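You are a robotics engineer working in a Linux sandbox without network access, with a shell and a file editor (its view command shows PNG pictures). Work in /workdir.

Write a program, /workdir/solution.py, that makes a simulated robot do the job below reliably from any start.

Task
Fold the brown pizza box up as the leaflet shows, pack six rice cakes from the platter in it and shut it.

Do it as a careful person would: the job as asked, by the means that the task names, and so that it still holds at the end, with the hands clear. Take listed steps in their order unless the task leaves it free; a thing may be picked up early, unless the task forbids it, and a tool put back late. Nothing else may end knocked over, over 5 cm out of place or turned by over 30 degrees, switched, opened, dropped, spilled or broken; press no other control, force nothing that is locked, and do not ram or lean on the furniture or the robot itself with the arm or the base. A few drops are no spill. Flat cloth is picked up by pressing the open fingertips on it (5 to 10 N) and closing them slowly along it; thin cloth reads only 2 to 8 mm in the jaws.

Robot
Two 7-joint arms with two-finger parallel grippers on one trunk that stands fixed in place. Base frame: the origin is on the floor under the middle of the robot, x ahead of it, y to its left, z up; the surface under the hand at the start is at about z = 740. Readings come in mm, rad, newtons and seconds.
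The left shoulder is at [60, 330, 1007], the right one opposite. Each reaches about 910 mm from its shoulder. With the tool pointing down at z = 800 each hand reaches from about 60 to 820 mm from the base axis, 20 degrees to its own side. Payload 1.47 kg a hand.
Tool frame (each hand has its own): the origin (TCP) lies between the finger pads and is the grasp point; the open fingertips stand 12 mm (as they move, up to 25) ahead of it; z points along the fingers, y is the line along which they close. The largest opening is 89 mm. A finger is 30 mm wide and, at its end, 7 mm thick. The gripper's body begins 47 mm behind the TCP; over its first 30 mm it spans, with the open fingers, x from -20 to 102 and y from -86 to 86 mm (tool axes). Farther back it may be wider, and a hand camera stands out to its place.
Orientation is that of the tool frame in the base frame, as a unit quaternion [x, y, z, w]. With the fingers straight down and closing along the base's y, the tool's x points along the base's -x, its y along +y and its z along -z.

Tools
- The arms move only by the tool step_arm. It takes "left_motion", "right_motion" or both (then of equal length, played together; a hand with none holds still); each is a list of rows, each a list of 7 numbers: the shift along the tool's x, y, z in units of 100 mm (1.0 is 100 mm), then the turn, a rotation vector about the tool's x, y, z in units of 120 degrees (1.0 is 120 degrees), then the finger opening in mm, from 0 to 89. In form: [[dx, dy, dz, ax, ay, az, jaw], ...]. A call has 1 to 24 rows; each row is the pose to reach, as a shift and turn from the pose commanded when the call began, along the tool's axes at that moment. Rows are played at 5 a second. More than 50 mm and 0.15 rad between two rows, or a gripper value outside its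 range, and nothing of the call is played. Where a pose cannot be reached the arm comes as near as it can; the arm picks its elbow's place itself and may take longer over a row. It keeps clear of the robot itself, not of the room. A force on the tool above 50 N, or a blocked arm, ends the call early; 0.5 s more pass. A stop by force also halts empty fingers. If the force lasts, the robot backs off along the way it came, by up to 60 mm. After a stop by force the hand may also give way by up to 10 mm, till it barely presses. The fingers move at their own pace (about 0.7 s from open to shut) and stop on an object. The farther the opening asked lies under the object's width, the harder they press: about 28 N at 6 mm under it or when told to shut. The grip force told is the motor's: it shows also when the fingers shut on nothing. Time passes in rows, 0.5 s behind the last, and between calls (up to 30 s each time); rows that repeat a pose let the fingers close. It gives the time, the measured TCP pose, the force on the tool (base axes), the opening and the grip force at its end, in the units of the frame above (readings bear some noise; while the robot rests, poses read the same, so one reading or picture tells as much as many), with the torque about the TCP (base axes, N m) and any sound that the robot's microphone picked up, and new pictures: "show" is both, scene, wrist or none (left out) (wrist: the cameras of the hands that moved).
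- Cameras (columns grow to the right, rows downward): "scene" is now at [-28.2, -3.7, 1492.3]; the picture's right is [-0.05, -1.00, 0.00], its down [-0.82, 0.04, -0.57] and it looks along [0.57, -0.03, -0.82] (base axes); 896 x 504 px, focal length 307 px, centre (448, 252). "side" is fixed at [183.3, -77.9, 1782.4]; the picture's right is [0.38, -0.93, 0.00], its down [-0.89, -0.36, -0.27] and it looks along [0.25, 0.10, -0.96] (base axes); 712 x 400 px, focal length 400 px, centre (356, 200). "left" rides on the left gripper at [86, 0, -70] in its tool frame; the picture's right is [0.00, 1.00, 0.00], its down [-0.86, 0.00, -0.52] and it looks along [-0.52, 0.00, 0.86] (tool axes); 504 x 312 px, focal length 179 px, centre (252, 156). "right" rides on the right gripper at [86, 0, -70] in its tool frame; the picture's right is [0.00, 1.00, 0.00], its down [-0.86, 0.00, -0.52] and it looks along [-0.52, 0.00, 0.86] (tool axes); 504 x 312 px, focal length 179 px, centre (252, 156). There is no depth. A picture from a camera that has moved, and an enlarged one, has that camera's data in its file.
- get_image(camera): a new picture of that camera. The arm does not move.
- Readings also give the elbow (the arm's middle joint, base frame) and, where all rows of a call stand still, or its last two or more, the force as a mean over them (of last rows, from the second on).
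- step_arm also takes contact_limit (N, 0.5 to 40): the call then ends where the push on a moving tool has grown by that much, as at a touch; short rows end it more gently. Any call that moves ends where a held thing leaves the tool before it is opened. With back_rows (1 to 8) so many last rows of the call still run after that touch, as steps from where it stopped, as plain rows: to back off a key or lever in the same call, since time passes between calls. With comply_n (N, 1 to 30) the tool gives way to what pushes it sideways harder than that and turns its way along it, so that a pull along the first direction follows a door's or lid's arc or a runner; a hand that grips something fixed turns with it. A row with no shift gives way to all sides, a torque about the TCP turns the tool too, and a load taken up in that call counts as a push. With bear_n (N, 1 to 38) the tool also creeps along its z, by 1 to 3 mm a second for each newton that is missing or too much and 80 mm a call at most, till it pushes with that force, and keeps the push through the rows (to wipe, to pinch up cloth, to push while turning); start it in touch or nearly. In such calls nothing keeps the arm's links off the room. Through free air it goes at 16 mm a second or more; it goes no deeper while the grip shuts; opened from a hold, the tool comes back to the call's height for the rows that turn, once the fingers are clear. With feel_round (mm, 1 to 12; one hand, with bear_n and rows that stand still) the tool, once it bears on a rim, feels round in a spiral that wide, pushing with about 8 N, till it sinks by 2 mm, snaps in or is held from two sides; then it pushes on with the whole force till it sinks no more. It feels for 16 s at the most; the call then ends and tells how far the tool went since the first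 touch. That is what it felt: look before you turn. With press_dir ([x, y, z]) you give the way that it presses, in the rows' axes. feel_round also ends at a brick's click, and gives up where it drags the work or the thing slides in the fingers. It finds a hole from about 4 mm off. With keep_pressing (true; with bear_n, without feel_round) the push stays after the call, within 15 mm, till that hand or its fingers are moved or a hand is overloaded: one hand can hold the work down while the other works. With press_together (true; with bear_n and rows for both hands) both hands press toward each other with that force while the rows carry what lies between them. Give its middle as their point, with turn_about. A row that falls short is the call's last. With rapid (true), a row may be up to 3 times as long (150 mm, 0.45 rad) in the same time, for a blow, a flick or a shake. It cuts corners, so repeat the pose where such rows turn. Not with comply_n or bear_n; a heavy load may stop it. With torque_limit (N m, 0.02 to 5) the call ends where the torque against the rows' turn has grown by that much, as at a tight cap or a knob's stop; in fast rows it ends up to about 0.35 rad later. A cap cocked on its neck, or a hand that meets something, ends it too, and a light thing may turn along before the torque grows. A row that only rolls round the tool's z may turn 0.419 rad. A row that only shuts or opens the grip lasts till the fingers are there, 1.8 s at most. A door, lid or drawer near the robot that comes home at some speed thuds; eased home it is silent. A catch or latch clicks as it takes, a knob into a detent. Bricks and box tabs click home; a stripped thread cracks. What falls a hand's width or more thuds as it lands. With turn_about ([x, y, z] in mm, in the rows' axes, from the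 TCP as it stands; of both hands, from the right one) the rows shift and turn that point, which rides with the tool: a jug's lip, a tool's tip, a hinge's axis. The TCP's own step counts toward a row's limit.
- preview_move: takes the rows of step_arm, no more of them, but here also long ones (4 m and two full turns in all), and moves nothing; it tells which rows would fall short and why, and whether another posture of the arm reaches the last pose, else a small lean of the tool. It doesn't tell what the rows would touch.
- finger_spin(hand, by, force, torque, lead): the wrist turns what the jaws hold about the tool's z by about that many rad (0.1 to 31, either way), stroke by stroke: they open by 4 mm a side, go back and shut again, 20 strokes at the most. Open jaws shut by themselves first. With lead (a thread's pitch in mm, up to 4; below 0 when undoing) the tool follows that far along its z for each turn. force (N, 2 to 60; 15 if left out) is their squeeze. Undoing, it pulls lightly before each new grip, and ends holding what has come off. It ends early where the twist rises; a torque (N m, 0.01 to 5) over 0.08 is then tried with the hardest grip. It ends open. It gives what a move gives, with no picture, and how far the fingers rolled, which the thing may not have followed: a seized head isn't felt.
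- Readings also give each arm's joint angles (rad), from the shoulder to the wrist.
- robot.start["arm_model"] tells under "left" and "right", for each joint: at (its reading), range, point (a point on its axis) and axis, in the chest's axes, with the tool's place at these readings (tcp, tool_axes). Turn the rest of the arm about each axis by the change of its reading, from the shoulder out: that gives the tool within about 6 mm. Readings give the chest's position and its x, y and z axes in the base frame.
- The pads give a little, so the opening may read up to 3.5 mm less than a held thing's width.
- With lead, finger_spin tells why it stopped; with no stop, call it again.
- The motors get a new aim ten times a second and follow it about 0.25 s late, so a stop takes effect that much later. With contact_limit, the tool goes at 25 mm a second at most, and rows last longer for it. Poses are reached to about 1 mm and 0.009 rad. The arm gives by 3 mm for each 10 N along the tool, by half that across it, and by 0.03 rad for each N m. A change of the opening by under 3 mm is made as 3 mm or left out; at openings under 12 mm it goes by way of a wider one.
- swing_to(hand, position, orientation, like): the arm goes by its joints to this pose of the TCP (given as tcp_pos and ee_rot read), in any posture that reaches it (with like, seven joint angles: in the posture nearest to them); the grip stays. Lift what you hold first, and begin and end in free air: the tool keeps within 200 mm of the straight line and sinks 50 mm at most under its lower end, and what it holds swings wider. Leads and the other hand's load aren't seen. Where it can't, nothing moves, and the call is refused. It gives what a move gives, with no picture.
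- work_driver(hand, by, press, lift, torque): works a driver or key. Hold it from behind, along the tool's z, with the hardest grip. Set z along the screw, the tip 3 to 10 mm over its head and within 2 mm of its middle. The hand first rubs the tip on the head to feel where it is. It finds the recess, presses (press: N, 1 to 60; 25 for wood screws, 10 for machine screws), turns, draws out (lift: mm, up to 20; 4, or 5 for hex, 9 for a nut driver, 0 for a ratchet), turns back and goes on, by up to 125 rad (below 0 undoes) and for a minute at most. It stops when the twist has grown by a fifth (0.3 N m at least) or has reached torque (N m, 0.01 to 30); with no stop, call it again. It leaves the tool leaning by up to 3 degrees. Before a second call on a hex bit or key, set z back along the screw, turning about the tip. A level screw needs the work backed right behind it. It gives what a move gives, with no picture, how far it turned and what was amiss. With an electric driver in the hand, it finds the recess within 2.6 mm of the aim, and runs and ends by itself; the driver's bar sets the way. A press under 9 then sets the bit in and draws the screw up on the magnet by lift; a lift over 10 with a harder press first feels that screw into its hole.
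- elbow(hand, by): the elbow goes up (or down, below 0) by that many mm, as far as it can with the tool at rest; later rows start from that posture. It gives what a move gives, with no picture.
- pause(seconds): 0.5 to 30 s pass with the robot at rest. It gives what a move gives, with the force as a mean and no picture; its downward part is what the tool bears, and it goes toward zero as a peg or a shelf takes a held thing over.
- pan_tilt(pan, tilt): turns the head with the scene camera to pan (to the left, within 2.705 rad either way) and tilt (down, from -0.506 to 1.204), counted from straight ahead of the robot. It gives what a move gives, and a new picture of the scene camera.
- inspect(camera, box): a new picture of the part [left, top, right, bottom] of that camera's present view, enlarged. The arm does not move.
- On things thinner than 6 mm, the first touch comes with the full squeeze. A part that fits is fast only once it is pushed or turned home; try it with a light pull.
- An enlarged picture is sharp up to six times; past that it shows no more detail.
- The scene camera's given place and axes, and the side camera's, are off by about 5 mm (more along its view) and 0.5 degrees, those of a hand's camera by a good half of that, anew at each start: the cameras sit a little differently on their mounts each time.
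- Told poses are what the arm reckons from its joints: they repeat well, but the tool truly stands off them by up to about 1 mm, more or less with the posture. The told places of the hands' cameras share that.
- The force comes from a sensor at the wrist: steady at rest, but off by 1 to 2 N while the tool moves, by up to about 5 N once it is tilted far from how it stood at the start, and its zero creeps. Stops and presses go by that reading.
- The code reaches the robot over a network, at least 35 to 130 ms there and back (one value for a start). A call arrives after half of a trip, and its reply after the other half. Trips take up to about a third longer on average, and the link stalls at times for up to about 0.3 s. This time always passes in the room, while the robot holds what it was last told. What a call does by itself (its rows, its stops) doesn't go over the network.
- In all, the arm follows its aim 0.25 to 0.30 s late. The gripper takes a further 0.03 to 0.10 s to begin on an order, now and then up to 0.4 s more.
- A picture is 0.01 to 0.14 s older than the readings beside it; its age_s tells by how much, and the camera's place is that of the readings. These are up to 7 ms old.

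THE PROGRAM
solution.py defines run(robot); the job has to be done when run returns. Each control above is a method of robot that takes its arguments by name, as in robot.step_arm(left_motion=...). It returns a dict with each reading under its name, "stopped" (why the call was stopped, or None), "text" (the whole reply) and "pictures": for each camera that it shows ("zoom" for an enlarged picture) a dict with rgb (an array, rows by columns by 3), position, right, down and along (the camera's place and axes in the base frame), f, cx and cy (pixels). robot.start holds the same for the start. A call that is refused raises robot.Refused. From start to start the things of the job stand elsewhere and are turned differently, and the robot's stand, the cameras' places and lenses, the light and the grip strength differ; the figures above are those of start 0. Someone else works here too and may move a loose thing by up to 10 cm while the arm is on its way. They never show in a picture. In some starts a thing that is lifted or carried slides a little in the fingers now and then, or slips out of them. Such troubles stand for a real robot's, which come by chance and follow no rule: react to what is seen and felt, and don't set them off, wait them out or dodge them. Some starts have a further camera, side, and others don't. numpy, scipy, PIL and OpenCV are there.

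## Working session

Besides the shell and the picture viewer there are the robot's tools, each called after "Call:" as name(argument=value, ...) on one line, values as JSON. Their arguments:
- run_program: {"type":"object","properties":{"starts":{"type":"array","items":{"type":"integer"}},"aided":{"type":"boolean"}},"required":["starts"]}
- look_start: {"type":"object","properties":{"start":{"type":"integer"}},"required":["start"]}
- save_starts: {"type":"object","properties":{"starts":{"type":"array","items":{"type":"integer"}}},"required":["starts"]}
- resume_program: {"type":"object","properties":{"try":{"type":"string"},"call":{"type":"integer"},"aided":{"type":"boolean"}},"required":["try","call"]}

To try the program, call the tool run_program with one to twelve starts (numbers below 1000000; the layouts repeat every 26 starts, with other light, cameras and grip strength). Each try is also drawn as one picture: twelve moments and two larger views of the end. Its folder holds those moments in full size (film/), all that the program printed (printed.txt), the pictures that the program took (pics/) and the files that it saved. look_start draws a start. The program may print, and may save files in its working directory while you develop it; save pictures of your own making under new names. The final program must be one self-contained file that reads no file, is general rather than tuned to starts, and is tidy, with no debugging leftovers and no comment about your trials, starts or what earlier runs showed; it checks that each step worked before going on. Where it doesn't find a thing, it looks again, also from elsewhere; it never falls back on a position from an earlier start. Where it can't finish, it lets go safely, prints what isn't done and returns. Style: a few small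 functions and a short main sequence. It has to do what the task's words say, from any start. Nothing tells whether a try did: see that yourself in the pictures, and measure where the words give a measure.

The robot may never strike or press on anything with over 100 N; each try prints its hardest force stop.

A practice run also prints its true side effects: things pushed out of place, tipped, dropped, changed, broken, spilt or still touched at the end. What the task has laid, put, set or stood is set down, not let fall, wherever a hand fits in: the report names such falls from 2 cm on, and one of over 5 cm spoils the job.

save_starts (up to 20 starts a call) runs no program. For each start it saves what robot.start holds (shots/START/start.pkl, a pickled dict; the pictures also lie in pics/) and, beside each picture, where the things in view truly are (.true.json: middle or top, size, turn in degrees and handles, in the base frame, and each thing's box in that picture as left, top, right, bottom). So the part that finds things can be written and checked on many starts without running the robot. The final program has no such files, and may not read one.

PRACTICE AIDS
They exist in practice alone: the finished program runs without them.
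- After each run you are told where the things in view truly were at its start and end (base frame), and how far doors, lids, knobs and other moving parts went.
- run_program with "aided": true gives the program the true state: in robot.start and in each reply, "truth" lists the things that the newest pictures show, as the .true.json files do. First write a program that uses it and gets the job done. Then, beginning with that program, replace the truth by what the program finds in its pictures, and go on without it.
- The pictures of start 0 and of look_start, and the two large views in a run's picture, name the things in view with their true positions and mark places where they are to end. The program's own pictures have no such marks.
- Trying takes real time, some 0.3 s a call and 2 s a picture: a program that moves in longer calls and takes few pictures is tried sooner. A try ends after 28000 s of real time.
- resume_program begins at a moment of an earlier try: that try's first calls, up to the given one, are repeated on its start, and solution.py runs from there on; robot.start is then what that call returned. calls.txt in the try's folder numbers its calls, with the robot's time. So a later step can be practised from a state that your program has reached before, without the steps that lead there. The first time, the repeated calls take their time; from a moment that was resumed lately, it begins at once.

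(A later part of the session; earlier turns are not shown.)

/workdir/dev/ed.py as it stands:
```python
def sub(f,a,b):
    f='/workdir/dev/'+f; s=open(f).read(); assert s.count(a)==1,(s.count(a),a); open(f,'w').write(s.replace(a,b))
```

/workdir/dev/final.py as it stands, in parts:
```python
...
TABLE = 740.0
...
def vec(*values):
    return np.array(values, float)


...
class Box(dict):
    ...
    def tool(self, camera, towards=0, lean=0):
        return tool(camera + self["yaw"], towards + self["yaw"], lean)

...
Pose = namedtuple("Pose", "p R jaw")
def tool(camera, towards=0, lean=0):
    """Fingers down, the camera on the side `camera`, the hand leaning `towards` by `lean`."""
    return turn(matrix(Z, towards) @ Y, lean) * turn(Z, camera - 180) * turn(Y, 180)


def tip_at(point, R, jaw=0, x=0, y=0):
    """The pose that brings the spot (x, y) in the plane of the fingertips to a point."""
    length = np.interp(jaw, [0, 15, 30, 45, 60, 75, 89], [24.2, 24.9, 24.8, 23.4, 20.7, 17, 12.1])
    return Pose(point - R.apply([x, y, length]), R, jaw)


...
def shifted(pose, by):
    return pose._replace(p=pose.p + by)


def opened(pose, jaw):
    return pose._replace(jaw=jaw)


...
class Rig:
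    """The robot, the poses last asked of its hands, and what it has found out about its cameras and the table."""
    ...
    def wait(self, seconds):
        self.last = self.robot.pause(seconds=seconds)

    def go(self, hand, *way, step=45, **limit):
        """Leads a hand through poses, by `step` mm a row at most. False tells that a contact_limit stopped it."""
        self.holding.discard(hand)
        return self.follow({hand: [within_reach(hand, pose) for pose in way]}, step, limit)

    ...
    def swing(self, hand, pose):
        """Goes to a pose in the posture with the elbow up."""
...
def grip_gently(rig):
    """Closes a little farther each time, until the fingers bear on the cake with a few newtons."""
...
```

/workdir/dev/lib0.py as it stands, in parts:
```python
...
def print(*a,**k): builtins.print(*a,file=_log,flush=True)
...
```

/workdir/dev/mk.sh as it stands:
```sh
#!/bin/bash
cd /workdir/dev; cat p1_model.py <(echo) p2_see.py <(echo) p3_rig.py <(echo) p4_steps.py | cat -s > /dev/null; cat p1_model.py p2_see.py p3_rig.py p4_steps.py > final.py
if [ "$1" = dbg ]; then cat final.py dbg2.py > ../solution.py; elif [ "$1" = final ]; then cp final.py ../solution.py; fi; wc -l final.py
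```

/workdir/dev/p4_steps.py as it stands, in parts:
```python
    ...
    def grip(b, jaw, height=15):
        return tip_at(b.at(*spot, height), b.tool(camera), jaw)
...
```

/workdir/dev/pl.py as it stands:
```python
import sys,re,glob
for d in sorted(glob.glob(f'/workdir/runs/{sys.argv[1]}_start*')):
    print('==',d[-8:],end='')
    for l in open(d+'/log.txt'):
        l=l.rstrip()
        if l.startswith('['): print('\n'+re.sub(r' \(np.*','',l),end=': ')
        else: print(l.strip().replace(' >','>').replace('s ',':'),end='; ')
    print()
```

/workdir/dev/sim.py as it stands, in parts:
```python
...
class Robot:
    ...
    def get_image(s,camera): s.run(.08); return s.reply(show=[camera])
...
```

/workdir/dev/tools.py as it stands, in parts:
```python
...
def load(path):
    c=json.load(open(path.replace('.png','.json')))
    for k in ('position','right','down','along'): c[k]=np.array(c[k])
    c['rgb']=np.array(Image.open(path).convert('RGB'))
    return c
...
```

```bash
cd /workdir/dev; sed -n 255,425p p4_steps.py; cat ed.py; cat lint.py
```

```text
def hold_lid(rig, box):
    """Sees to it that the right hand presses the lid flat on the table, which tilts the tray up."""
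    if not box["floor"]:
        rest = box["back_wall"]
        rig.go("right", raised_to(rig.aim["right"], 125), shifted(on_lid(box, rest), box.way(0, -25, 30)))
        box.update(back_wall=0, floor=23)
        rig.go("right", *(on_lid(box, angle) for angle in span(rest + 5, 3, 6)), step=20)
        bear(rig, "right", box.at(0, 228, CARD / 2), box.tool(0, -90, 33), 24)
        look(rig, box)


def let_lid_up(rig, box):
    if box["floor"]:
        box.update(back_wall=23, floor=0)
        rig.go("right", *(on_lid(box, angle, 240) for angle in span(0, 48)), step=25)
        hover(rig, box, "right")
        look(rig, box)


def wing_pose(box, name, angle):
    side = -PANELS[name].axis[1]
    facing = box.way(-0.3 * side * (angle < 90), 0)
    return behind(box.but(**{name: angle}), name, 116 * side, 292, box.tool(0, 90, 40), 16, facing, (-0.5 * side, -0.8))


def fold_far_wing(rig, box):
    def pose(angle):
        return off_table(wing_pose(box, "far_wing", angle))
    hold_lid(rig, box)
    rig.go("left", *(shifted(pose(35), box.way(22, 5, height)) for height in (70, 14, 6, 0)), step=30)
    overbend(rig, box, "left", pose, 35, 175, 1)


def fold_near_wing(rig, box):
    def pose(angle):
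        return wing_pose(box, "near_wing", angle)
    hold_lid(rig, box)
    hook(rig, "left", pose(0), box.way(0, 9, -3))
    overbend(rig, box, "left", pose, 0, 175, 1)


def fold_flap(rig, box):
    def pose(angle):
        u, depth = ramp(angle, 45, 85, flap_corner(rig, box), 0), ramp(angle, 20, 120, 17, 12)
        return behind(box.but(flap=angle), "flap", u, 354, box.tool(0, 90, 35), depth, inward=(0, -1))
    hold_lid(rig, box)
    hook(rig, "left", pose(0), box.way(0, 9, -3))
    overbend(rig, box, "left", pose, 0, 112, 0.5)


# ---------------------------------------------------------------- Packing

def look_for_cakes(rig, box):
    """All the cakes in sight from above the platter. If none is outside the box, it looks from elsewhere too."""
    platter = vec(*np.mean(rig.platter, 0)[:2], TABLE + 170)
    for shift in (-25 * X, -70 * X - 60 * Y):
        rig.go("right", Pose(platter + shift, tool(0), 0))
        moved(rig, box, 6)
        cakes = find_cakes(rig.views("right", "scene"), (platter + box.at(0, 0)) / 2)
        if not all(map(box.holds, cakes)):
            break
    return sorted(cakes, key=lambda cake: (not box.holds(cake), cake[0] - 0.3 * cake[1]))


def finger_room(box, cake, yaw, cakes):
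    """Whether fingers that close across `yaw` get down beside a cake, clear of the other cakes and of the walls."""
    def clear(things, *room):
        return all((np.abs((thing - cake)[:2] @ matrix(Z, yaw)[:2, :2]) > room).any() for thing in things)
    walls = [box.at(*spot) for k in span(-88, 88) for spot in ((k, -88), (k, 88), (-88, k), (88, k))]
    return clear([other for other in cakes if other is not cake], 38, 61) and clear(walls, 20, 41)


def not_packed(rig, box, cakes):
    return [cake for cake in cakes if all(apart(cake, box.at(*place)) > 22 for place in rig.packed)]


def next_move(rig, box, cakes, misses):
    """A cake that is not yet in its place, the hand's turn for it and a free place; other ones after a miss."""
    loose = not_packed(rig, box, cakes)
    ways = [(cake, turned) for turned in (0, 90) for cake in loose if finger_room(box, cake, cake[2] + turned, cakes)]
    ways = ways or [(cake, turned) for cake in loose if not box.holds(cake) for turned in (0, 90)]
    places = [place for place in CAKE_PLACES if place not in rig.packed]
    if not ways or not places:
        return None
    cake, turned = ways[misses % len(ways)]
    others = [other for other in loose if other is not cake]
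    places = [place for place in places if all(apart(box.at(*place), other) > 40 for other in others)] or places
    return cake, turned, places[misses % len(places)]


def reach_cake(rig, box, cake, turned):
    """Goes over a cake, following it if it has been moved, and sinks the open fingers round it."""
    for _ in range(5):
        rig.go("right", tip_at(vec(*cake[:2], TABLE + 66), tool(cake[2] + turned), 58))
        loose = not_packed(rig, box, find_cakes(rig.views("right"), cake))
        seen = min(loose, key=lambda other: apart(other, cake), default=None)
        if seen is None or apart(seen, cake) > 110:
            return False
        cake, moved = seen, apart(seen, cake)
        if moved < 5:
            around = opened(tip_at(vec(*cake[:2], TABLE + 13.5), tool(cake[2] + turned), 41), 58)
            return rig.go("right", shifted(around, 45 * Z), around, step=12, contact_limit=4)
    return False


def grip_gently(rig):
    """Closes a little farther each time, until the fingers bear on the cake with a few newtons."""
    for jaw in (41, 39.5, 38, 36.5):
        rig.go("right", opened(rig.aim["right"], 48), *[opened(rig.aim["right"], jaw)] * 2)
        if rig.grip("right") > 2:
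            return True
    return False


def set_down(rig, pose):
    """Lowers the cake to a pose and lets go. False tells that it slipped out or that something is in the way."""
    rig.go("right", shifted(pose, 64 * Z), shifted(pose, 36 * Z), step=35)
    if rig.grip("right") > 1:
        rig.go("right", pose, step=12, contact_limit=4)
    down = rig.pose("right").p[2] < pose.p[2] + 14
    if down:
        rig.go("right", opened(rig.aim["right"], pose.jaw + 11))
    rig.go("right", opened(shifted(pose, 64 * Z), rig.aim["right"].jaw))
    return down


def pack_cake(rig, box, cake, turned, place):
    """Takes a cake to its place, which is looked up anew above the box, or else back to where it lay."""
    def target():
        return tip_at(box.at(*place, 11.5), box.tool(0), source.jaw)
    if not (reach_cake(rig, box, cake, turned) and grip_gently(rig)):
        rig.go("right", opened(rig.aim["right"], 58), opened(raised_to(rig.aim["right"], 105), 58))
        return False
    source = rig.aim["right"]
    rig.go("right", shifted(source, 64 * Z), shifted(target(), 64 * Z), step=35)
    moved(rig, box, 6)
    if rig.grip("right") > 1 and set_down(rig, target()):
        return True
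    if rig.grip("right") > 1:
        set_down(rig, source)
    return False


def pack(rig, box):
    """Done when two of three signs agree: six were set down, six are seen in the box, none is seen outside it."""
    let_lid_up(rig, box)
    bring(rig, box, slide_tray, x=rig.edge + 100, yaw=0)
    misses = 0
    while True:
        cakes = look_for_cakes(rig, box)
        move = next_move(rig, box, cakes, misses)
        if not move or misses > 3:
            break
        if pack_cake(rig, box, *move):
            rig.packed.append(move[2])
            misses = 0
        else:
            misses += 1
    hover(rig, box, "right")
    look(rig, box)
    inside = list(filter(box.holds, find_cakes(rig.views("right", "scene"), box.at(0, 0))))
    signs = len(rig.packed) == 6, len(inside) >= 6, all(map(box.holds, cakes))
    rig.packed = [place for place in rig.packed if any(apart(box.at(*place), cake) < 22 for cake in inside)]
    return sum(signs) >= 2


# ---------------------------------------------------------------- Shutting

def at_front(box, v, height=59, lean=12, jaw=0):
    """The fingers' narrow side facing the box, with the bulk of the hand behind them."""
def sub(f,a,b):
    f='/workdir/dev/'+f; s=open(f).read(); assert s.count(a)==1,(s.count(a),a); open(f,'w').write(s.replace(a,b))
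import ast, sys, re, collections
src = open('/workdir/dev/final.py').read(); t = ast.parse(src)
names = collections.Counter(n.id for n in ast.walk(t) if isinstance(n, ast.Name) and isinstance(n.ctx, ast.Load))
attrs = collections.Counter(n.attr for n in ast.walk(t) if isinstance(n, ast.Attribute) and isinstance(n.ctx, ast.Load))
for n in t.body:
    if isinstance(n, (ast.FunctionDef, ast.ClassDef)) and not names[n.name]: print('unused', n.name)
    if isinstance(n, ast.ClassDef):
        for m in n.body:
            if isinstance(m, ast.FunctionDef) and not attrs[m.name] and not m.name.startswith('__'): print('unused method', m.name)
    if isinstance(n, (ast.Import, ast.ImportFrom)):
        for a in n.names:
            if not names[a.asname or a.name]: print('unused import', a.name)
    if isinstance(n, ast.Assign):
        for x in ast.walk(n):
            if isinstance(x, ast.Name) and isinstance(x.ctx, ast.Store) and not names[x.id]: print('unused const', x.id)
for f in ast.walk(t):
    if isinstance(f, ast.FunctionDef):
        loads = {n.id for n in ast.walk(f) if isinstance(n, ast.Name) and isinstance(n.ctx, ast.Load)}
        for a in f.args.args + f.args.kwonlyargs:
            if a.arg not in loads and a.arg not in ('self',): print('unused arg', f.name, a.arg)
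        for n in ast.walk(f):
            if isinstance(n, ast.Name) and isinstance(n.ctx, ast.Store) and n.id not in loads and n.id != '_': print('unused local', f.name, n.id)
        if f.end_lineno - f.lineno > 19: print('long', f.name, f.end_lineno - f.lineno + 1)
L = [len(l) for l in src.split('\n')]
print('lines', len(L), 'max', max(L), '>120:', sum(l > 120 for l in L), '>130', sum(l > 130 for l in L))
```

```bash
cd /workdir/dev; cat p3_rig.py
```

```text
# ---------------------------------------------------------------- Moving the hands

Pose = namedtuple("Pose", "p R jaw")


def tool(camera, towards=0, lean=0):
    """Fingers down, the camera on the side `camera`, the hand leaning `towards` by `lean`."""
    return turn(matrix(Z, towards) @ Y, lean) * turn(Z, camera - 180) * turn(Y, 180)


def tip_at(point, R, jaw=0, x=0, y=0):
    """The pose that brings the spot (x, y) in the plane of the fingertips to a point."""
    length = np.interp(jaw, [0, 15, 30, 45, 60, 75, 89], [24.2, 24.9, 24.8, 23.4, 20.7, 17, 12.1])
    return Pose(point - R.apply([x, y, length]), R, jaw)


def touch(point, R, direction=-Z):
    """The pose in which the closed fingertips, coming along `direction`, just touch a point."""
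    x, y, _ = np.tanh(8 * R.inv().apply(direction))
    return tip_at(point, R, 0, 15 * x, 7 * y)


def shifted(pose, by):
    return pose._replace(p=pose.p + by)


def opened(pose, jaw):
    return pose._replace(jaw=jaw)


def drawn_back(pose, by):
    return shifted(pose, -by * pose.R.apply(Z))


def raised_to(pose, height):
    return shifted(pose, Z * max(0, TABLE + height - pose.p[2]))


def off_table(pose):
    lowest = min(pose.R.apply([x, y, 24.2])[2] for x in (-15, 15) for y in (-7, 7))
    return raised_to(pose, 1.2 - lowest)


def from_shoulder(hand, point):
    return point - vec(60, 330 * HANDS[hand], 1007)


def within_reach(hand, pose):
    """Leans the hand about its fingertips, as far as its wrist is too near to the shoulder."""
    along = pose.R.apply(Z)
    arm = from_shoulder(hand, pose.p - 247 * along)
    lean = turn(unit(np.cross(Z, arm)), np.degrees(max(0, 245 - norm(arm)) / 260))
    return Pose(pose.p + 24 * (along - lean.apply(along)), lean * pose.R, pose.jaw)


def filled_in(way, step):
    """A pose for each row along a way."""
    path = []
    for a, b in zip(way, way[1:]):
        spin = (a.R.inv() * b.R).as_rotvec()
        shares = np.linspace(0, 1, 2 + int(max(norm(b.p - a.p) / step, norm(spin) / 0.145) - 1e-6))[1:]
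        path += [Pose(a.p + (b.p - a.p) * share, a.R * Rotation.from_rotvec(spin * share), b.jaw) for share in shares]
    return path


def row(start, pose):
    back = start.R.inv()
    return [*back.apply(pose.p - start.p) / 100, *(back * pose.R).as_rotvec() / np.radians(120), float(pose.jaw)]


class Rig:
    """The robot, the poses last asked of its hands, and what it has found out about its cameras and the table."""

    def __init__(self, robot):
        self.robot, self.last = robot, robot.start
        self.aim = {hand: self.pose(hand) for hand in HANDS}
        self.holding, self.clicks = set(), 0
        self.tints, self.mounts = dict.fromkeys(CAMERAS, 0.5), dict.fromkeys(CAMERAS, np.zeros(6))
        self.edge, self.platter, self.packed = None, [], []

    def pose(self, hand):
        jaw = np.clip(self.last[hand + "_gripper_width"], 0, 89)
        return Pose(vec(*self.last[hand + "_tcp_pos"]), Rotation.from_quat(self.last[hand + "_ee_rot"]), jaw)

    def force(self, hand):
        return vec(*self.last[hand + "_wrist_force"])

    def grip(self, hand):
        return self.last[hand + "_grip_force"]

    def views(self, *cameras):
        pictures = {name: self.robot.get_image(camera=name)["pictures"][name] for name in cameras}
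        return [View(name, pictures[name]).mount(self.mounts[name]).tune(self.tints[name]) for name in cameras]

    def wait(self, seconds):
        self.last = self.robot.pause(seconds=seconds)

    def go(self, hand, *way, step=45, **limit):
        """Leads a hand through poses, by `step` mm a row at most. False tells that a contact_limit stopped it."""
        self.holding.discard(hand)
        return self.follow({hand: [within_reach(hand, pose) for pose in way]}, step, limit)

    def both(self, left, right, step=45, **limit):
        self.holding.clear()
        ways = {hand: [within_reach(hand, pose) for pose in way] for hand, way in zip(HANDS, (left, right))}
        return self.follow(ways, step, limit)

    def play(self, paths, limit):
        """Makes one call of equally long paths. A hand that was stopped or fell short goes on from where it is."""
        rows = {hand + "_motion": [row(self.aim[hand], pose) for pose in path] for hand, path in paths.items()}
        self.last = self.robot.step_arm(**rows, **limit)
        self.clicks += self.last["text"].count("click")
        for hand in HANDS:
            wanted = paths[hand][-1] if hand in paths else self.aim[hand]
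            short = hand in paths and norm(self.pose(hand).p - wanted.p) > 4 + 0.8 * norm(self.force(hand))
            self.aim[hand] = opened(self.pose(hand), wanted.jaw) if short or self.last["stopped"] else wanted
        return self.last["stopped"]

    def follow(self, ways, step, limit):
        """Plays ways in as many calls as they take. They go on if something slides out of the fingers."""
        for _ in range(12):
            paths = {hand: filled_in([self.aim[hand], *way], step) for hand, way in ways.items()}
            played = min(24, max(map(len, paths.values())))
            wanted = self.aim | {hand: path[-1] for hand, path in paths.items()}
            stopped = self.play({hand: (path + path[-1:] * played)[:played] for hand, path in paths.items()}, limit)
            if not stopped:
                ways = {hand: path[played:] for hand, path in paths.items() if path[played:]}
            elif "left the tool" in stopped:
                played = int(re.search(r"row (\d+)", stopped)[1])
                ways = {hand: paths.get(hand, [])[played:] or [wanted[hand]] for hand in HANDS}
            elif limit:
                return False
            else:
                raise Trouble(stopped)
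            if not ways:
                return True
        raise Trouble("a hand does not get to its place")

    def swing(self, hand, pose):
        """Goes to a pose in the posture with the elbow up."""
        x, y, _ = from_shoulder(hand, pose.p)
        bearing = np.arctan2(y, x)
        camera = turn(Z, -np.degrees(bearing)).apply(pose.R.apply(X))
        like = vec(-HANDS[hand] * bearing, 0, 0, 1.7, 0, 1.4, np.arctan2(camera[1], camera[0]))
        self.last = self.robot.swing_to(hand=hand, position=pose.p.tolist(), orientation=pose.R.as_quat().tolist(),
                                        like=like.tolist())
        self.aim[hand] = opened(pose, self.aim[hand].jaw)


def look(rig, box, **angles):
    """Updates the box from new pictures. The angles named are those just aimed at; they are measured.

    The box is also searched for round about if it fits badly, or if it has been left alone.
    """
    def measure(guess):
        found, shares = fit(guess, views)
        return fit(fold_reached(found, views, box, angles), views) if angles else (found, shares)
    views = rig.views(*(camera for camera in CAMERAS if camera not in rig.holding))
    fits = [measure(box.but(**angles))]
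    for guess in [box.but(**angles), box][:1 + bool(angles)]:
        if all(max(shares) < 0.55 for _, shares in fits) or not (angles or rig.holding):
            fits.append(measure(search(guess, views, 110)))
    found, shares = max(fits, key=lambda result: sum(result[1]))
    if max(shares) < 0.4:
        raise Trouble("the box is not to be seen")
    box.update({name: found[name] for name in ("x", "y", "yaw", *angles)})


def moved(rig, box, mm):
    """Whether the box is now seen more than so far from where it was. If so, its place is updated."""
    seen = box.but()
    look(rig, seen)
    elsewhere = max(apart(seen.at(0, v), box.at(0, v)) for v in (-100, 100)) > mm
    if elsewhere:
        box.update(seen)
    return elsewhere


def hover(rig, box, hand):
    """Takes a hand up to where its camera overlooks the box, and unwinds the arm if need be."""
    side = HANDS[hand]
    v, lean = (340, 22) if hand == "left" and box.front_locked() else (130 * side, 8)
    above = Pose(box.at(15, v, 220), box.tool(0, 90 * side, lean), 0)
    rig.go(hand, raised_to(rig.aim[hand], 110), above)
    shoulder = np.abs(rig.last[hand + "_joint angles"][:2])
    if shoulder[0] > (2.5 if hand == "left" else 1.6) or shoulder[1] > 1.15:
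        rig.go(hand, shifted(above, 60 * Z))
        with suppress(rig.robot.Refused):
            rig.swing(hand, rig.aim[hand])
        rig.go(hand, above)


def come_down(rig, hand, pose, height=85):
    """Goes across at a clear height and then down to a pose."""
    rig.go(hand, raised_to(rig.aim[hand], height), raised_to(pose, height), pose)


def approach(rig, box, hand, pose, height=85):
    """Comes down at a box that no hand holds, unless a last look shows that it has been moved meanwhile."""
    rig.go(hand, raised_to(rig.aim[hand], height), raised_to(pose, height))
    if moved(rig, box, 14):
        raise Trouble("the box has been moved")
    rig.go(hand, pose)


def bear(rig, hand, point, R, newtons):
    """Presses on a point from just above it, by degrees until the force is there, and stays so."""
    free = rig.force(hand)
    give = 0.45 * Z + 0.13 * unit(from_shoulder(hand, point) * [1, 1, 0])
    rig.go(hand, touch(point, R), touch(point - 0.6 * newtons * give, R), step=7)
    for _ in range(3):
        missing = newtons - (rig.force(hand) - free)[2]
        if missing > 2.5:
            rig.go(hand, shifted(rig.aim[hand], -min(16, missing) * give), step=6)
    rig.holding.add(hand)


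def press(rig, box, hand, point, R, newtons):
    approach(rig, box, hand, touch(point + 8 * Z, R), 90)
    bear(rig, hand, point, R, newtons)


def release(rig, box):
    for hand in list(rig.holding):
        hover(rig, box, hand)


def hold(rig, box, hand, v, newtons=22):
    """Sees to it that this hand, leaning out of the other's way, presses the floor of the box down."""
    if hand not in rig.holding:
        release(rig, box)
        press(rig, box, hand, box.at(0, v, CARD / 2), box.tool(0, 90 * HANDS[hand], 37), newtons)
        look(rig, box)


def behind(box, name, u, v, R, depth, facing=0, inward=None):
    """The closed fingers at a panel's outer face, reaching `depth` past the spot (u, v) of its edge."""
    normal, along = box.way(0, 0, 1, name), R.apply(Z)
    if inward is not None and along @ normal >= 0:
        along = box.way(*inward, on=name)
    else:
        along = unit(along - max(0, along @ normal) * normal)
    return touch(box.at(u, v, -CARD / 2, name) + depth * along, R, unit(normal + facing))


def hook(rig, hand, pose, gap):
    """Slips the fingers under an edge that juts out, a small gap away from the pose in which they touch it."""
    come_down(rig, hand, drawn_back(shifted(pose, gap), 55), 95)
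    rig.go(hand, shifted(pose, gap), step=25)


def overbend(rig, box, hand, pose, first, top, seconds):
    """Pushes a panel from one angle to another, dwells there and lets it spring back gently."""
    rig.go(hand, *map(pose, span(first, top, 10)), step=20)
    rig.wait(seconds)
    back = [pose(angle) for angle in span(top, top / 2 - 15, 18)]
    rig.go(hand, *back, drawn_back(back[-1], 50))
    hover(rig, box, hand)
```

```bash
cd /workdir/dev; python - <<'E'
from ed import sub
sub('p4_steps.py', '''    """Closes a little farther each time, until the fingers bear on the cake with a few newtons."""
    for jaw in (41, 39.5, 38, 36.5):
        rig.go("right", opened(rig.aim["right"], 48), *[opened(rig.aim["right"], jaw)] * 2)
        if rig.grip("right") > 2:
''', '''    """Closes to 4 mm under a cake's long side, or else its short one: the soft cake then bears a few newtons."""
    for jaw in (40, 36):
        rig.go("right", opened(rig.aim["right"], 48), *[opened(rig.aim["right"], jaw)] * 2)
        rig.wait(2)
        if rig.grip("right") > 2:
''')
sub('p4_steps.py', 'pose.jaw + 11', 'pose.jaw + 12')
E
./mk.sh final; python lint.py; ls ../runs | tail -8; ls ../shots | head -50 | tr '\n' ' '; python - <<'E'
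import json,glob
for f in sorted(glob.glob('/workdir/shots/*/pics/*scene*.true.json'))[:3]:
    t=json.load(open(f)); 
    t = t if isinstance(t,list) else t.get('things',t)
    for x in t:
        if x['name']=='rice cake': print(f.split('/')[3], x['centre'], x['size'], x['yaw'])
E
```

```text
1190 final.py
unused run
long fit 23
long pack 21
unused arg __missing__ name
lines 1191 max 120 >120: 0 >130 0
047_start237
047_start440
047_start442
047_start478
048_start156
048_start440
048_start445
048_start478
0 1 10 11 12 13 14 15 16 17 18 19 2 20 21 22 23 24 25 26 3 4 5 52 6 7 78 8 9 0 [500.0, -242.0, 758.0] [44.0, 40.0, 28.0] -94.0
0 [500.0, -168.0, 758.0] [44.0, 40.0, 28.0] -94.0
0 [575.0, -168.0, 758.0] [44.0, 40.0, 28.0] -89.0
0 [425.0, -242.0, 758.0] [44.0, 40.0, 28.0] -87.0
0 [575.0, -242.0, 758.0] [44.0, 40.0, 28.0] -89.0
0 [425.0, -168.0, 758.0] [44.0, 40.0, 28.0] -87.0
1 [600.0, -168.0, 758.0] [44.0, 40.0, 28.0] -94.0
1 [525.0, -168.0, 758.0] [44.0, 40.0, 28.0] -87.0
1 [675.0, -168.0, 758.0] [44.0, 40.0, 28.0] -89.0
1 [675.0, -242.0, 758.0] [44.0, 40.0, 28.0] -89.0
1 [525.0, -242.0, 758.0] [44.0, 40.0, 28.0] -87.0
1 [600.0, -242.0, 758.0] [44.0, 40.0, 28.0] -94.0
10 [600.0, -168.0, 758.0] [44.0, 40.0, 28.0] -94.0
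10 [525.0, -168.0, 758.0] [44.0, 40.0, 28.0] -87.0
10 [675.0, -242.0, 758.0] [44.0, 40.0, 28.0] -89.0
10 [525.0, -242.0, 758.0] [44.0, 40.0, 28.0] -87.0
10 [600.0, -242.0, 758.0] [44.0, 40.0, 28.0] -94.0
10 [675.0, -168.0, 758.0] [44.0, 40.0, 28.0] -89.0
```

```bash
cd /workdir; python dev/pl.py 048 | cut -c1-700 | head -30
```

```text
== start156
[(48, 40.5, 40.5)]: 2.2:41.9/4.5>41.9/4.5; 1.4:41.9/4.3>41.9/4.1; 1.6:41.9/5.2>41.9/5.1; 1.3:41.9/4.3>41.9/4.8; 1.4:41.9/4.4>41.9/5.1; 1.2:41.9/4.3>41.9/4.2; check 1.2:42.8/2.5; 
[(48, 40, 40)]: 1.7:41.9/5.9>41.9/5.9; 1.4:41.9/5.7>41.9/5.7; 1.4:41.6/7.6>41.6/7.5; 1.6:41.6/7.3>41.6/6.9; 1.9:41.6/7.1>41.6/7.9; 1.6:41.6/7.5>41.6/7.6; check 1.5:42.5/4.2; 
[(48, 39.5, 39.5)]: 1.6:41.6/7.2>41.6/7.6; 1.6:41.6/7.0>41.6/7.4; 1.4:41.6/7.5>41.6/7.6; 2.0:41.9/7.0>41.9/6.9; 1.5:41.6/6.9>41.6/7.0; 1.6:41.6/8.1>41.6/7.5; check 2.0:42.5/0.1!; 
[(40.5, 40.5, 40.5)]: 1.4:42.5/4.7>42.5/4.6; 1.3:41.9/5.2>41.9/5.1; 1.9:42.5/4.8>42.5/4.6; 1.6:41.9/5.6>41.9/5.5; 1.5:41.9/6.0>41.9/5.9; 1.5:42.5/3.8>42.5/3.9; check 1.4:42.5/3.7; 
[(48, 43, 43), (40, 40)]: 1.5:43.6/1.2 | 1.2:41.6/7.4>41.6/7.6; 1.5:43.6/0.7 | 1.1:41.6/7.1>41.6/7.5; 1.4:43.6/1.0 | 1.0:41.6/7.6>41.6/7.7; 1.6:43.6/1.1 | 1.5:41.6/7.6>41.6/7.2; 1.4:43.6/0.9 | 1.1:41.6/8.1>41.6/8.1; 1.5:43.6/0.9 | 1.1:41.6/7.1>41.6/7.6; check 1.5:42.5/4.1; 
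[(48, 42.8, 42.8)]: 2.0:43.2/0.1!>43.2/0.0; 1.6:43.2/0.0>43.2/0.0; 1.4:43.2/0.1>43.2/0.0; 1.5:43.2/0.0>43.2/0.1; 1.5:43.2/0.0>43.2/0.0; 1.5:43.2/0.0>43.2/0.1; check 1.2:42.8/0.7; 
== start440
[(48, 40.5, 40.5)]: 2.2:42.6/6.1>42.6/6.4; 2.0:42.6/5.8>42.6/5.8; 2.0:42.2/6.0>42.2/6.6; 1.8:42.2/6.9>42.2/6.7; 1.2:42.2/6.5>42.2/7.1; 1.8:42.6/5.9>42.6/6.4; check 1.2:42.9/2.9; 
[(48, 40, 40)]: 1.7:42.2/7.4>42.2/6.9; 1.5:42.2/7.6>42.2/7.7; 1.5:42.2/6.9>42.2/6.9; 1.2:42.2/7.8>42.2/7.6; 1.6:42.2/8.1>42.2/7.4; 1.4:42.2/7.5>42.2/7.1; check 1.2:42.9/2.5; 
[(48, 39.5, 39.5)]: 2.2:42.2/7.3>42.2/7.1; 1.5:41.4/9.4>41.4/9.0; 1.7:42.2/7.9>42.2/8.9; 1.5:41.4/9.3>41.4/9.2; 1.6:42.2/7.4>42.2/7.8; 1.5:42.2/7.2>42.2/7.7; check 1.9:42.6/1.6!; 
[(40.5, 40.5, 40.5)]: 1.5:42.2/7.0>42.2/7.1; 1.6:42.6/6.5>42.6/5.9; 1.5:42.2/7.6>42.2/7.0; 1.7:42.6/6.5>42.6/5.8; 2.0:42.2/5.8>42.2/5.7; 1.7:42.6/6.3>42.6/6.4; check 1.5:42.9/3.1; 
[(48, 43, 43), (40, 40)]: 1.8:43.3/1.7 | 1.2:41.4/8.2>41.4/8.2; 1.5:43.7/0.9 | 1.8:42.2/7.3>42.2/7.1; 1.5:43.7/0.4 | 1.7:42.2/7.5>42.2/6.6; 1.3:43.3/1.7 | 1.2:41.4/8.6>41.4/8.7; 1.5:43.7/0.6 | 1.7:42.2/7.5>42.2/7.0; 1.3:43.3/1.5 | 1.2:41.4/8.9>41.4/8.4; check 2.0:42.6/0.0!; 
[(48, 42.8, 42.8)]: 1.9:42.6/0.2!>42.9/0.6; 1.2:42.9/0.6>42.9/1.2; 1.2:42.9/0.5>42.9/0.9; 1.5:43.3/0.2>43.3/0.1; 1.7:43.3/0.0>43.3/0.0; 1.7:43.3/0.1>43.3/0.0; check 1.4:42.6/1.3; 
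== start445
[(48, 40.5, 40.5)]: 1.4:42.8/3.3>42.8/3.4; 1.5:42.8/3.4>42.8/3.2; 1.2:42.4/4.0>42.4/4.2; 1.3:42.4/4.5>42.4/4.3; 1.7:42.4/4.3>42.4/4.2; 1.8:42.4/4.8>42.4/4.4; check 1.6:43.3/1.6; 
[(48, 40, 40)]: 1.7:42.4/4.6>42.4/4.4; 1.7:42.4/4.2>42.4/4.7; 1.7:42.4/4.2>42.4/4.4; 1.4:42.4/4.3>42.4/4.1; 1.7:42.4/4.5>42.4/4.1; 1.7:42.4/4.2>42.4/4.2; check 1.6:43.3/1.7; 
[(48, 39.5, 39.5)]: 1.7:42.0/5.6>42.0/5.9; 1.5:42.0/5.2>42.4/4.7; 1.7:42.4/4.2>42.4/4.2; 1.7:42.0/5.1>42.0/5.7; 1.4:42.0/6.0>42.0/5.5; 1.4:42.0/4.5>42.0/4.7; check 1.5:43.3/2.0; 
[(40.5, 40.5, 40.5)]: 1.4:42.4/4.1>42.4/4.3; 1.5:42.4/4.2>42.4/3.7; 1.5:42.4/4.2>42.4/4.0; 1.5:42.4/4.1>42.4/4.1; 1.5:42.4/4.3>42.4/4.4; 1.5:42.4/4.1>42.4/3.7; check 1.6:43.3/1.9; 
[(48, 43, 43), (40, 40)]: 10.9:46.8/4.4 | 5.8:44.4/3.9>44.4/3.9; 1.5:45.6/0.5 | 1.9:42.8/0.5>42.8/1.1; 1.7:46.1/0.5 | 1.3:43.3/0.4>43.3/0.4; 1.4:45.2/0.4 | 5.9:42.8/2.0>42.8/1.5; 1.7:45.6/0.4 | 5.8:43.3/2.4>43.3/1.8; 1.8:45.2/0.9 | 1.2:43.3/1.0>43.3/0.6; check 1.7:44.4/1.1; 
[(48, 42.8, 42.8)]: 10.9:46.8/3.1>46.8/3.7; 1.4:45.6/1.8>45.6/1.9; 1.4:45.6/1.5>45.6/2.0; 6.4:46.3/2.0>46.3/2.6; 6.3:46.1/2.6>46.1/2.1; 6.3:46.8/3.0>46.8/2.4; check 6.2:45.6/3.3; 
== start478
[(48, 40.5, 40.5)]: 2.2:42.1/5.2>42.1/5.4; 1.8:41.6/6.6>42.1/5.6; 1.8:41.6/6.1>41.6/6.5; 2.0:42.4/4.6>42.1/6.1; 1.8:42.1/0.0>42.1/0.0; 1.2:40.3/0.1>40.3/0.1; check 1.2:42.1/0.1; 
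[(48, 40, 40)]: 2.2:41.6/7.5>41.6/6.6; 2.2:41.6/6.7>41.6/7.0; 1.9:41.6/7.1>41.6/7.0; 2.1:41.6/7.1>41.6/6.3; 1.8:41.6/6.9>41.6/7.1; 1.8:41.6/7.7>41.6/6.9; check 1.4:38.7/18.6; 
[(48, 39.5, 39.5)]: 2.9:41.1/7.3>41.1/6.7; 1.2:41.1/7.7>41.1/8.0; 2.1:41.6/6.2>41.6/6.5; 1.9:41.1/6.9>41.1/7.0; 1.2:41.1/7.1>41.1/7.3; 1.8:41.1/7.5>41.1/7.1; check 1.7:42.1/0.2!; 
[(40.5, 40.5, 40.5)]: 1.4:42.1/4.8>42.1/4.2; 2.3:42.1/6.6>42.1/5.7; 1.6:42.1/5.0>42.1/5.6; 2.1:42.1/5.4>42.1/6.0; 2.2:40.8/1.3!>40.3/1.2; 1.5:40.8/1.5>40.8/0.6; check 1.2:42.1/0.1; 
[(48, 43, 43), (40, 40)]: 1.5:43.2/0.7 | 2.5:41.6/5.7>42.1/6.0; 1.3:43.7/1.1 | 1.7:41.6/7.0>41.6/7.3; 1.5:43.7/1.2 | 1.7:41.6/6.3>41.6/6.9; 1.4:43.7/0.7 | 1.9:41.6/7.2>41.6/7.0; 1.2:43.7/0.9 | 1.2:41.6/6.8>41.6/7.1; 1.7:43.7/1.2 | 1.7:41.6/7.2>41.6/6.7; check 1.8:42.4/0.7!; 
[(48, 42.8, 42.8)]: 1.4:43.2/2.3>43.2/1.6; 1.4:43.2/0.9>43.7/1.0; 1.7:43.2/1.6>43.2/1.9; 1.5:42.4/3.7>42.4/4.0; 1.8:42.4/0.1!>42.4/0.6; 1.3:42.4/0.4>42.4/0.6; check 1.4:42.4/0.9; 
```

```bash
cd /workdir/dev; cat > probe_e.py <<'E'

import time
OUT = open('log.txt', 'w')
def log(*a): print(*a, file=OUT, flush=True)
def state(rig):
    return f'{rig.last["right_gripper_width"]}/{rig.last["right_grip_force"]}'
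def run(robot):
    rig = Rig(robot)
    mid = np.mean([t['centre'] for t in robot.start['truth'] if t['name'] == 'rice cake'], 0)
    rig.swing('right', Pose(vec(mid[0] - 25, mid[1], TABLE + 170), tool(0), 89))
    cakes = [vec(*t['centre'][:2], (t['yaw'] + 45) % 90 - 45) for t in robot.get_image(camera='right')['truth'] + robot.get_image(camera='scene')['truth'] if t['name'] == 'rice cake']
    cakes = sorted({tuple(c) for c in cakes})
    rng = np.random.default_rng(1)
    for cake, turned in zip(cakes[:4], (0, 0, 0, 90)):
        around = opened(tip_at(vec(*cake[:2], TABLE + 13.5), tool(cake[2] + turned), 41), 58)
        rig.go('right', opened(shifted(rig.aim['right'], 50 * Z), 58), shifted(around, 50 * Z))
        rig.go('right', around, step=12)
        log([turned], cake)
        for k in range(9):
            time.sleep(rng.random() * 0.1)
            ok = grip_gently(rig)
            line = [rig.aim['right'].jaw, 'ok' if ok else 'NO', state(rig)]
            if k == 1:
                here = rig.aim['right']
                rig.go('right', shifted(here, 64 * Z), shifted(here, 64 * Z + 100 * Y), step=35)
                rig.wait(8)
                rig.go('right', shifted(here, 64 * Z), shifted(here, 10 * Z), step=35)
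                line += ['carried', state(rig)]
                rig.go('right', here, step=12)
            log('    ', *line)
            rig.go('right', opened(rig.aim['right'], 52))
        rig.go('right', opened(rig.aim['right'], 58))
    rig.go('right', shifted(rig.aim['right'], 60 * Z))
E
cat final.py probe_e.py > ../solution.py
```

```text
(no output)
```

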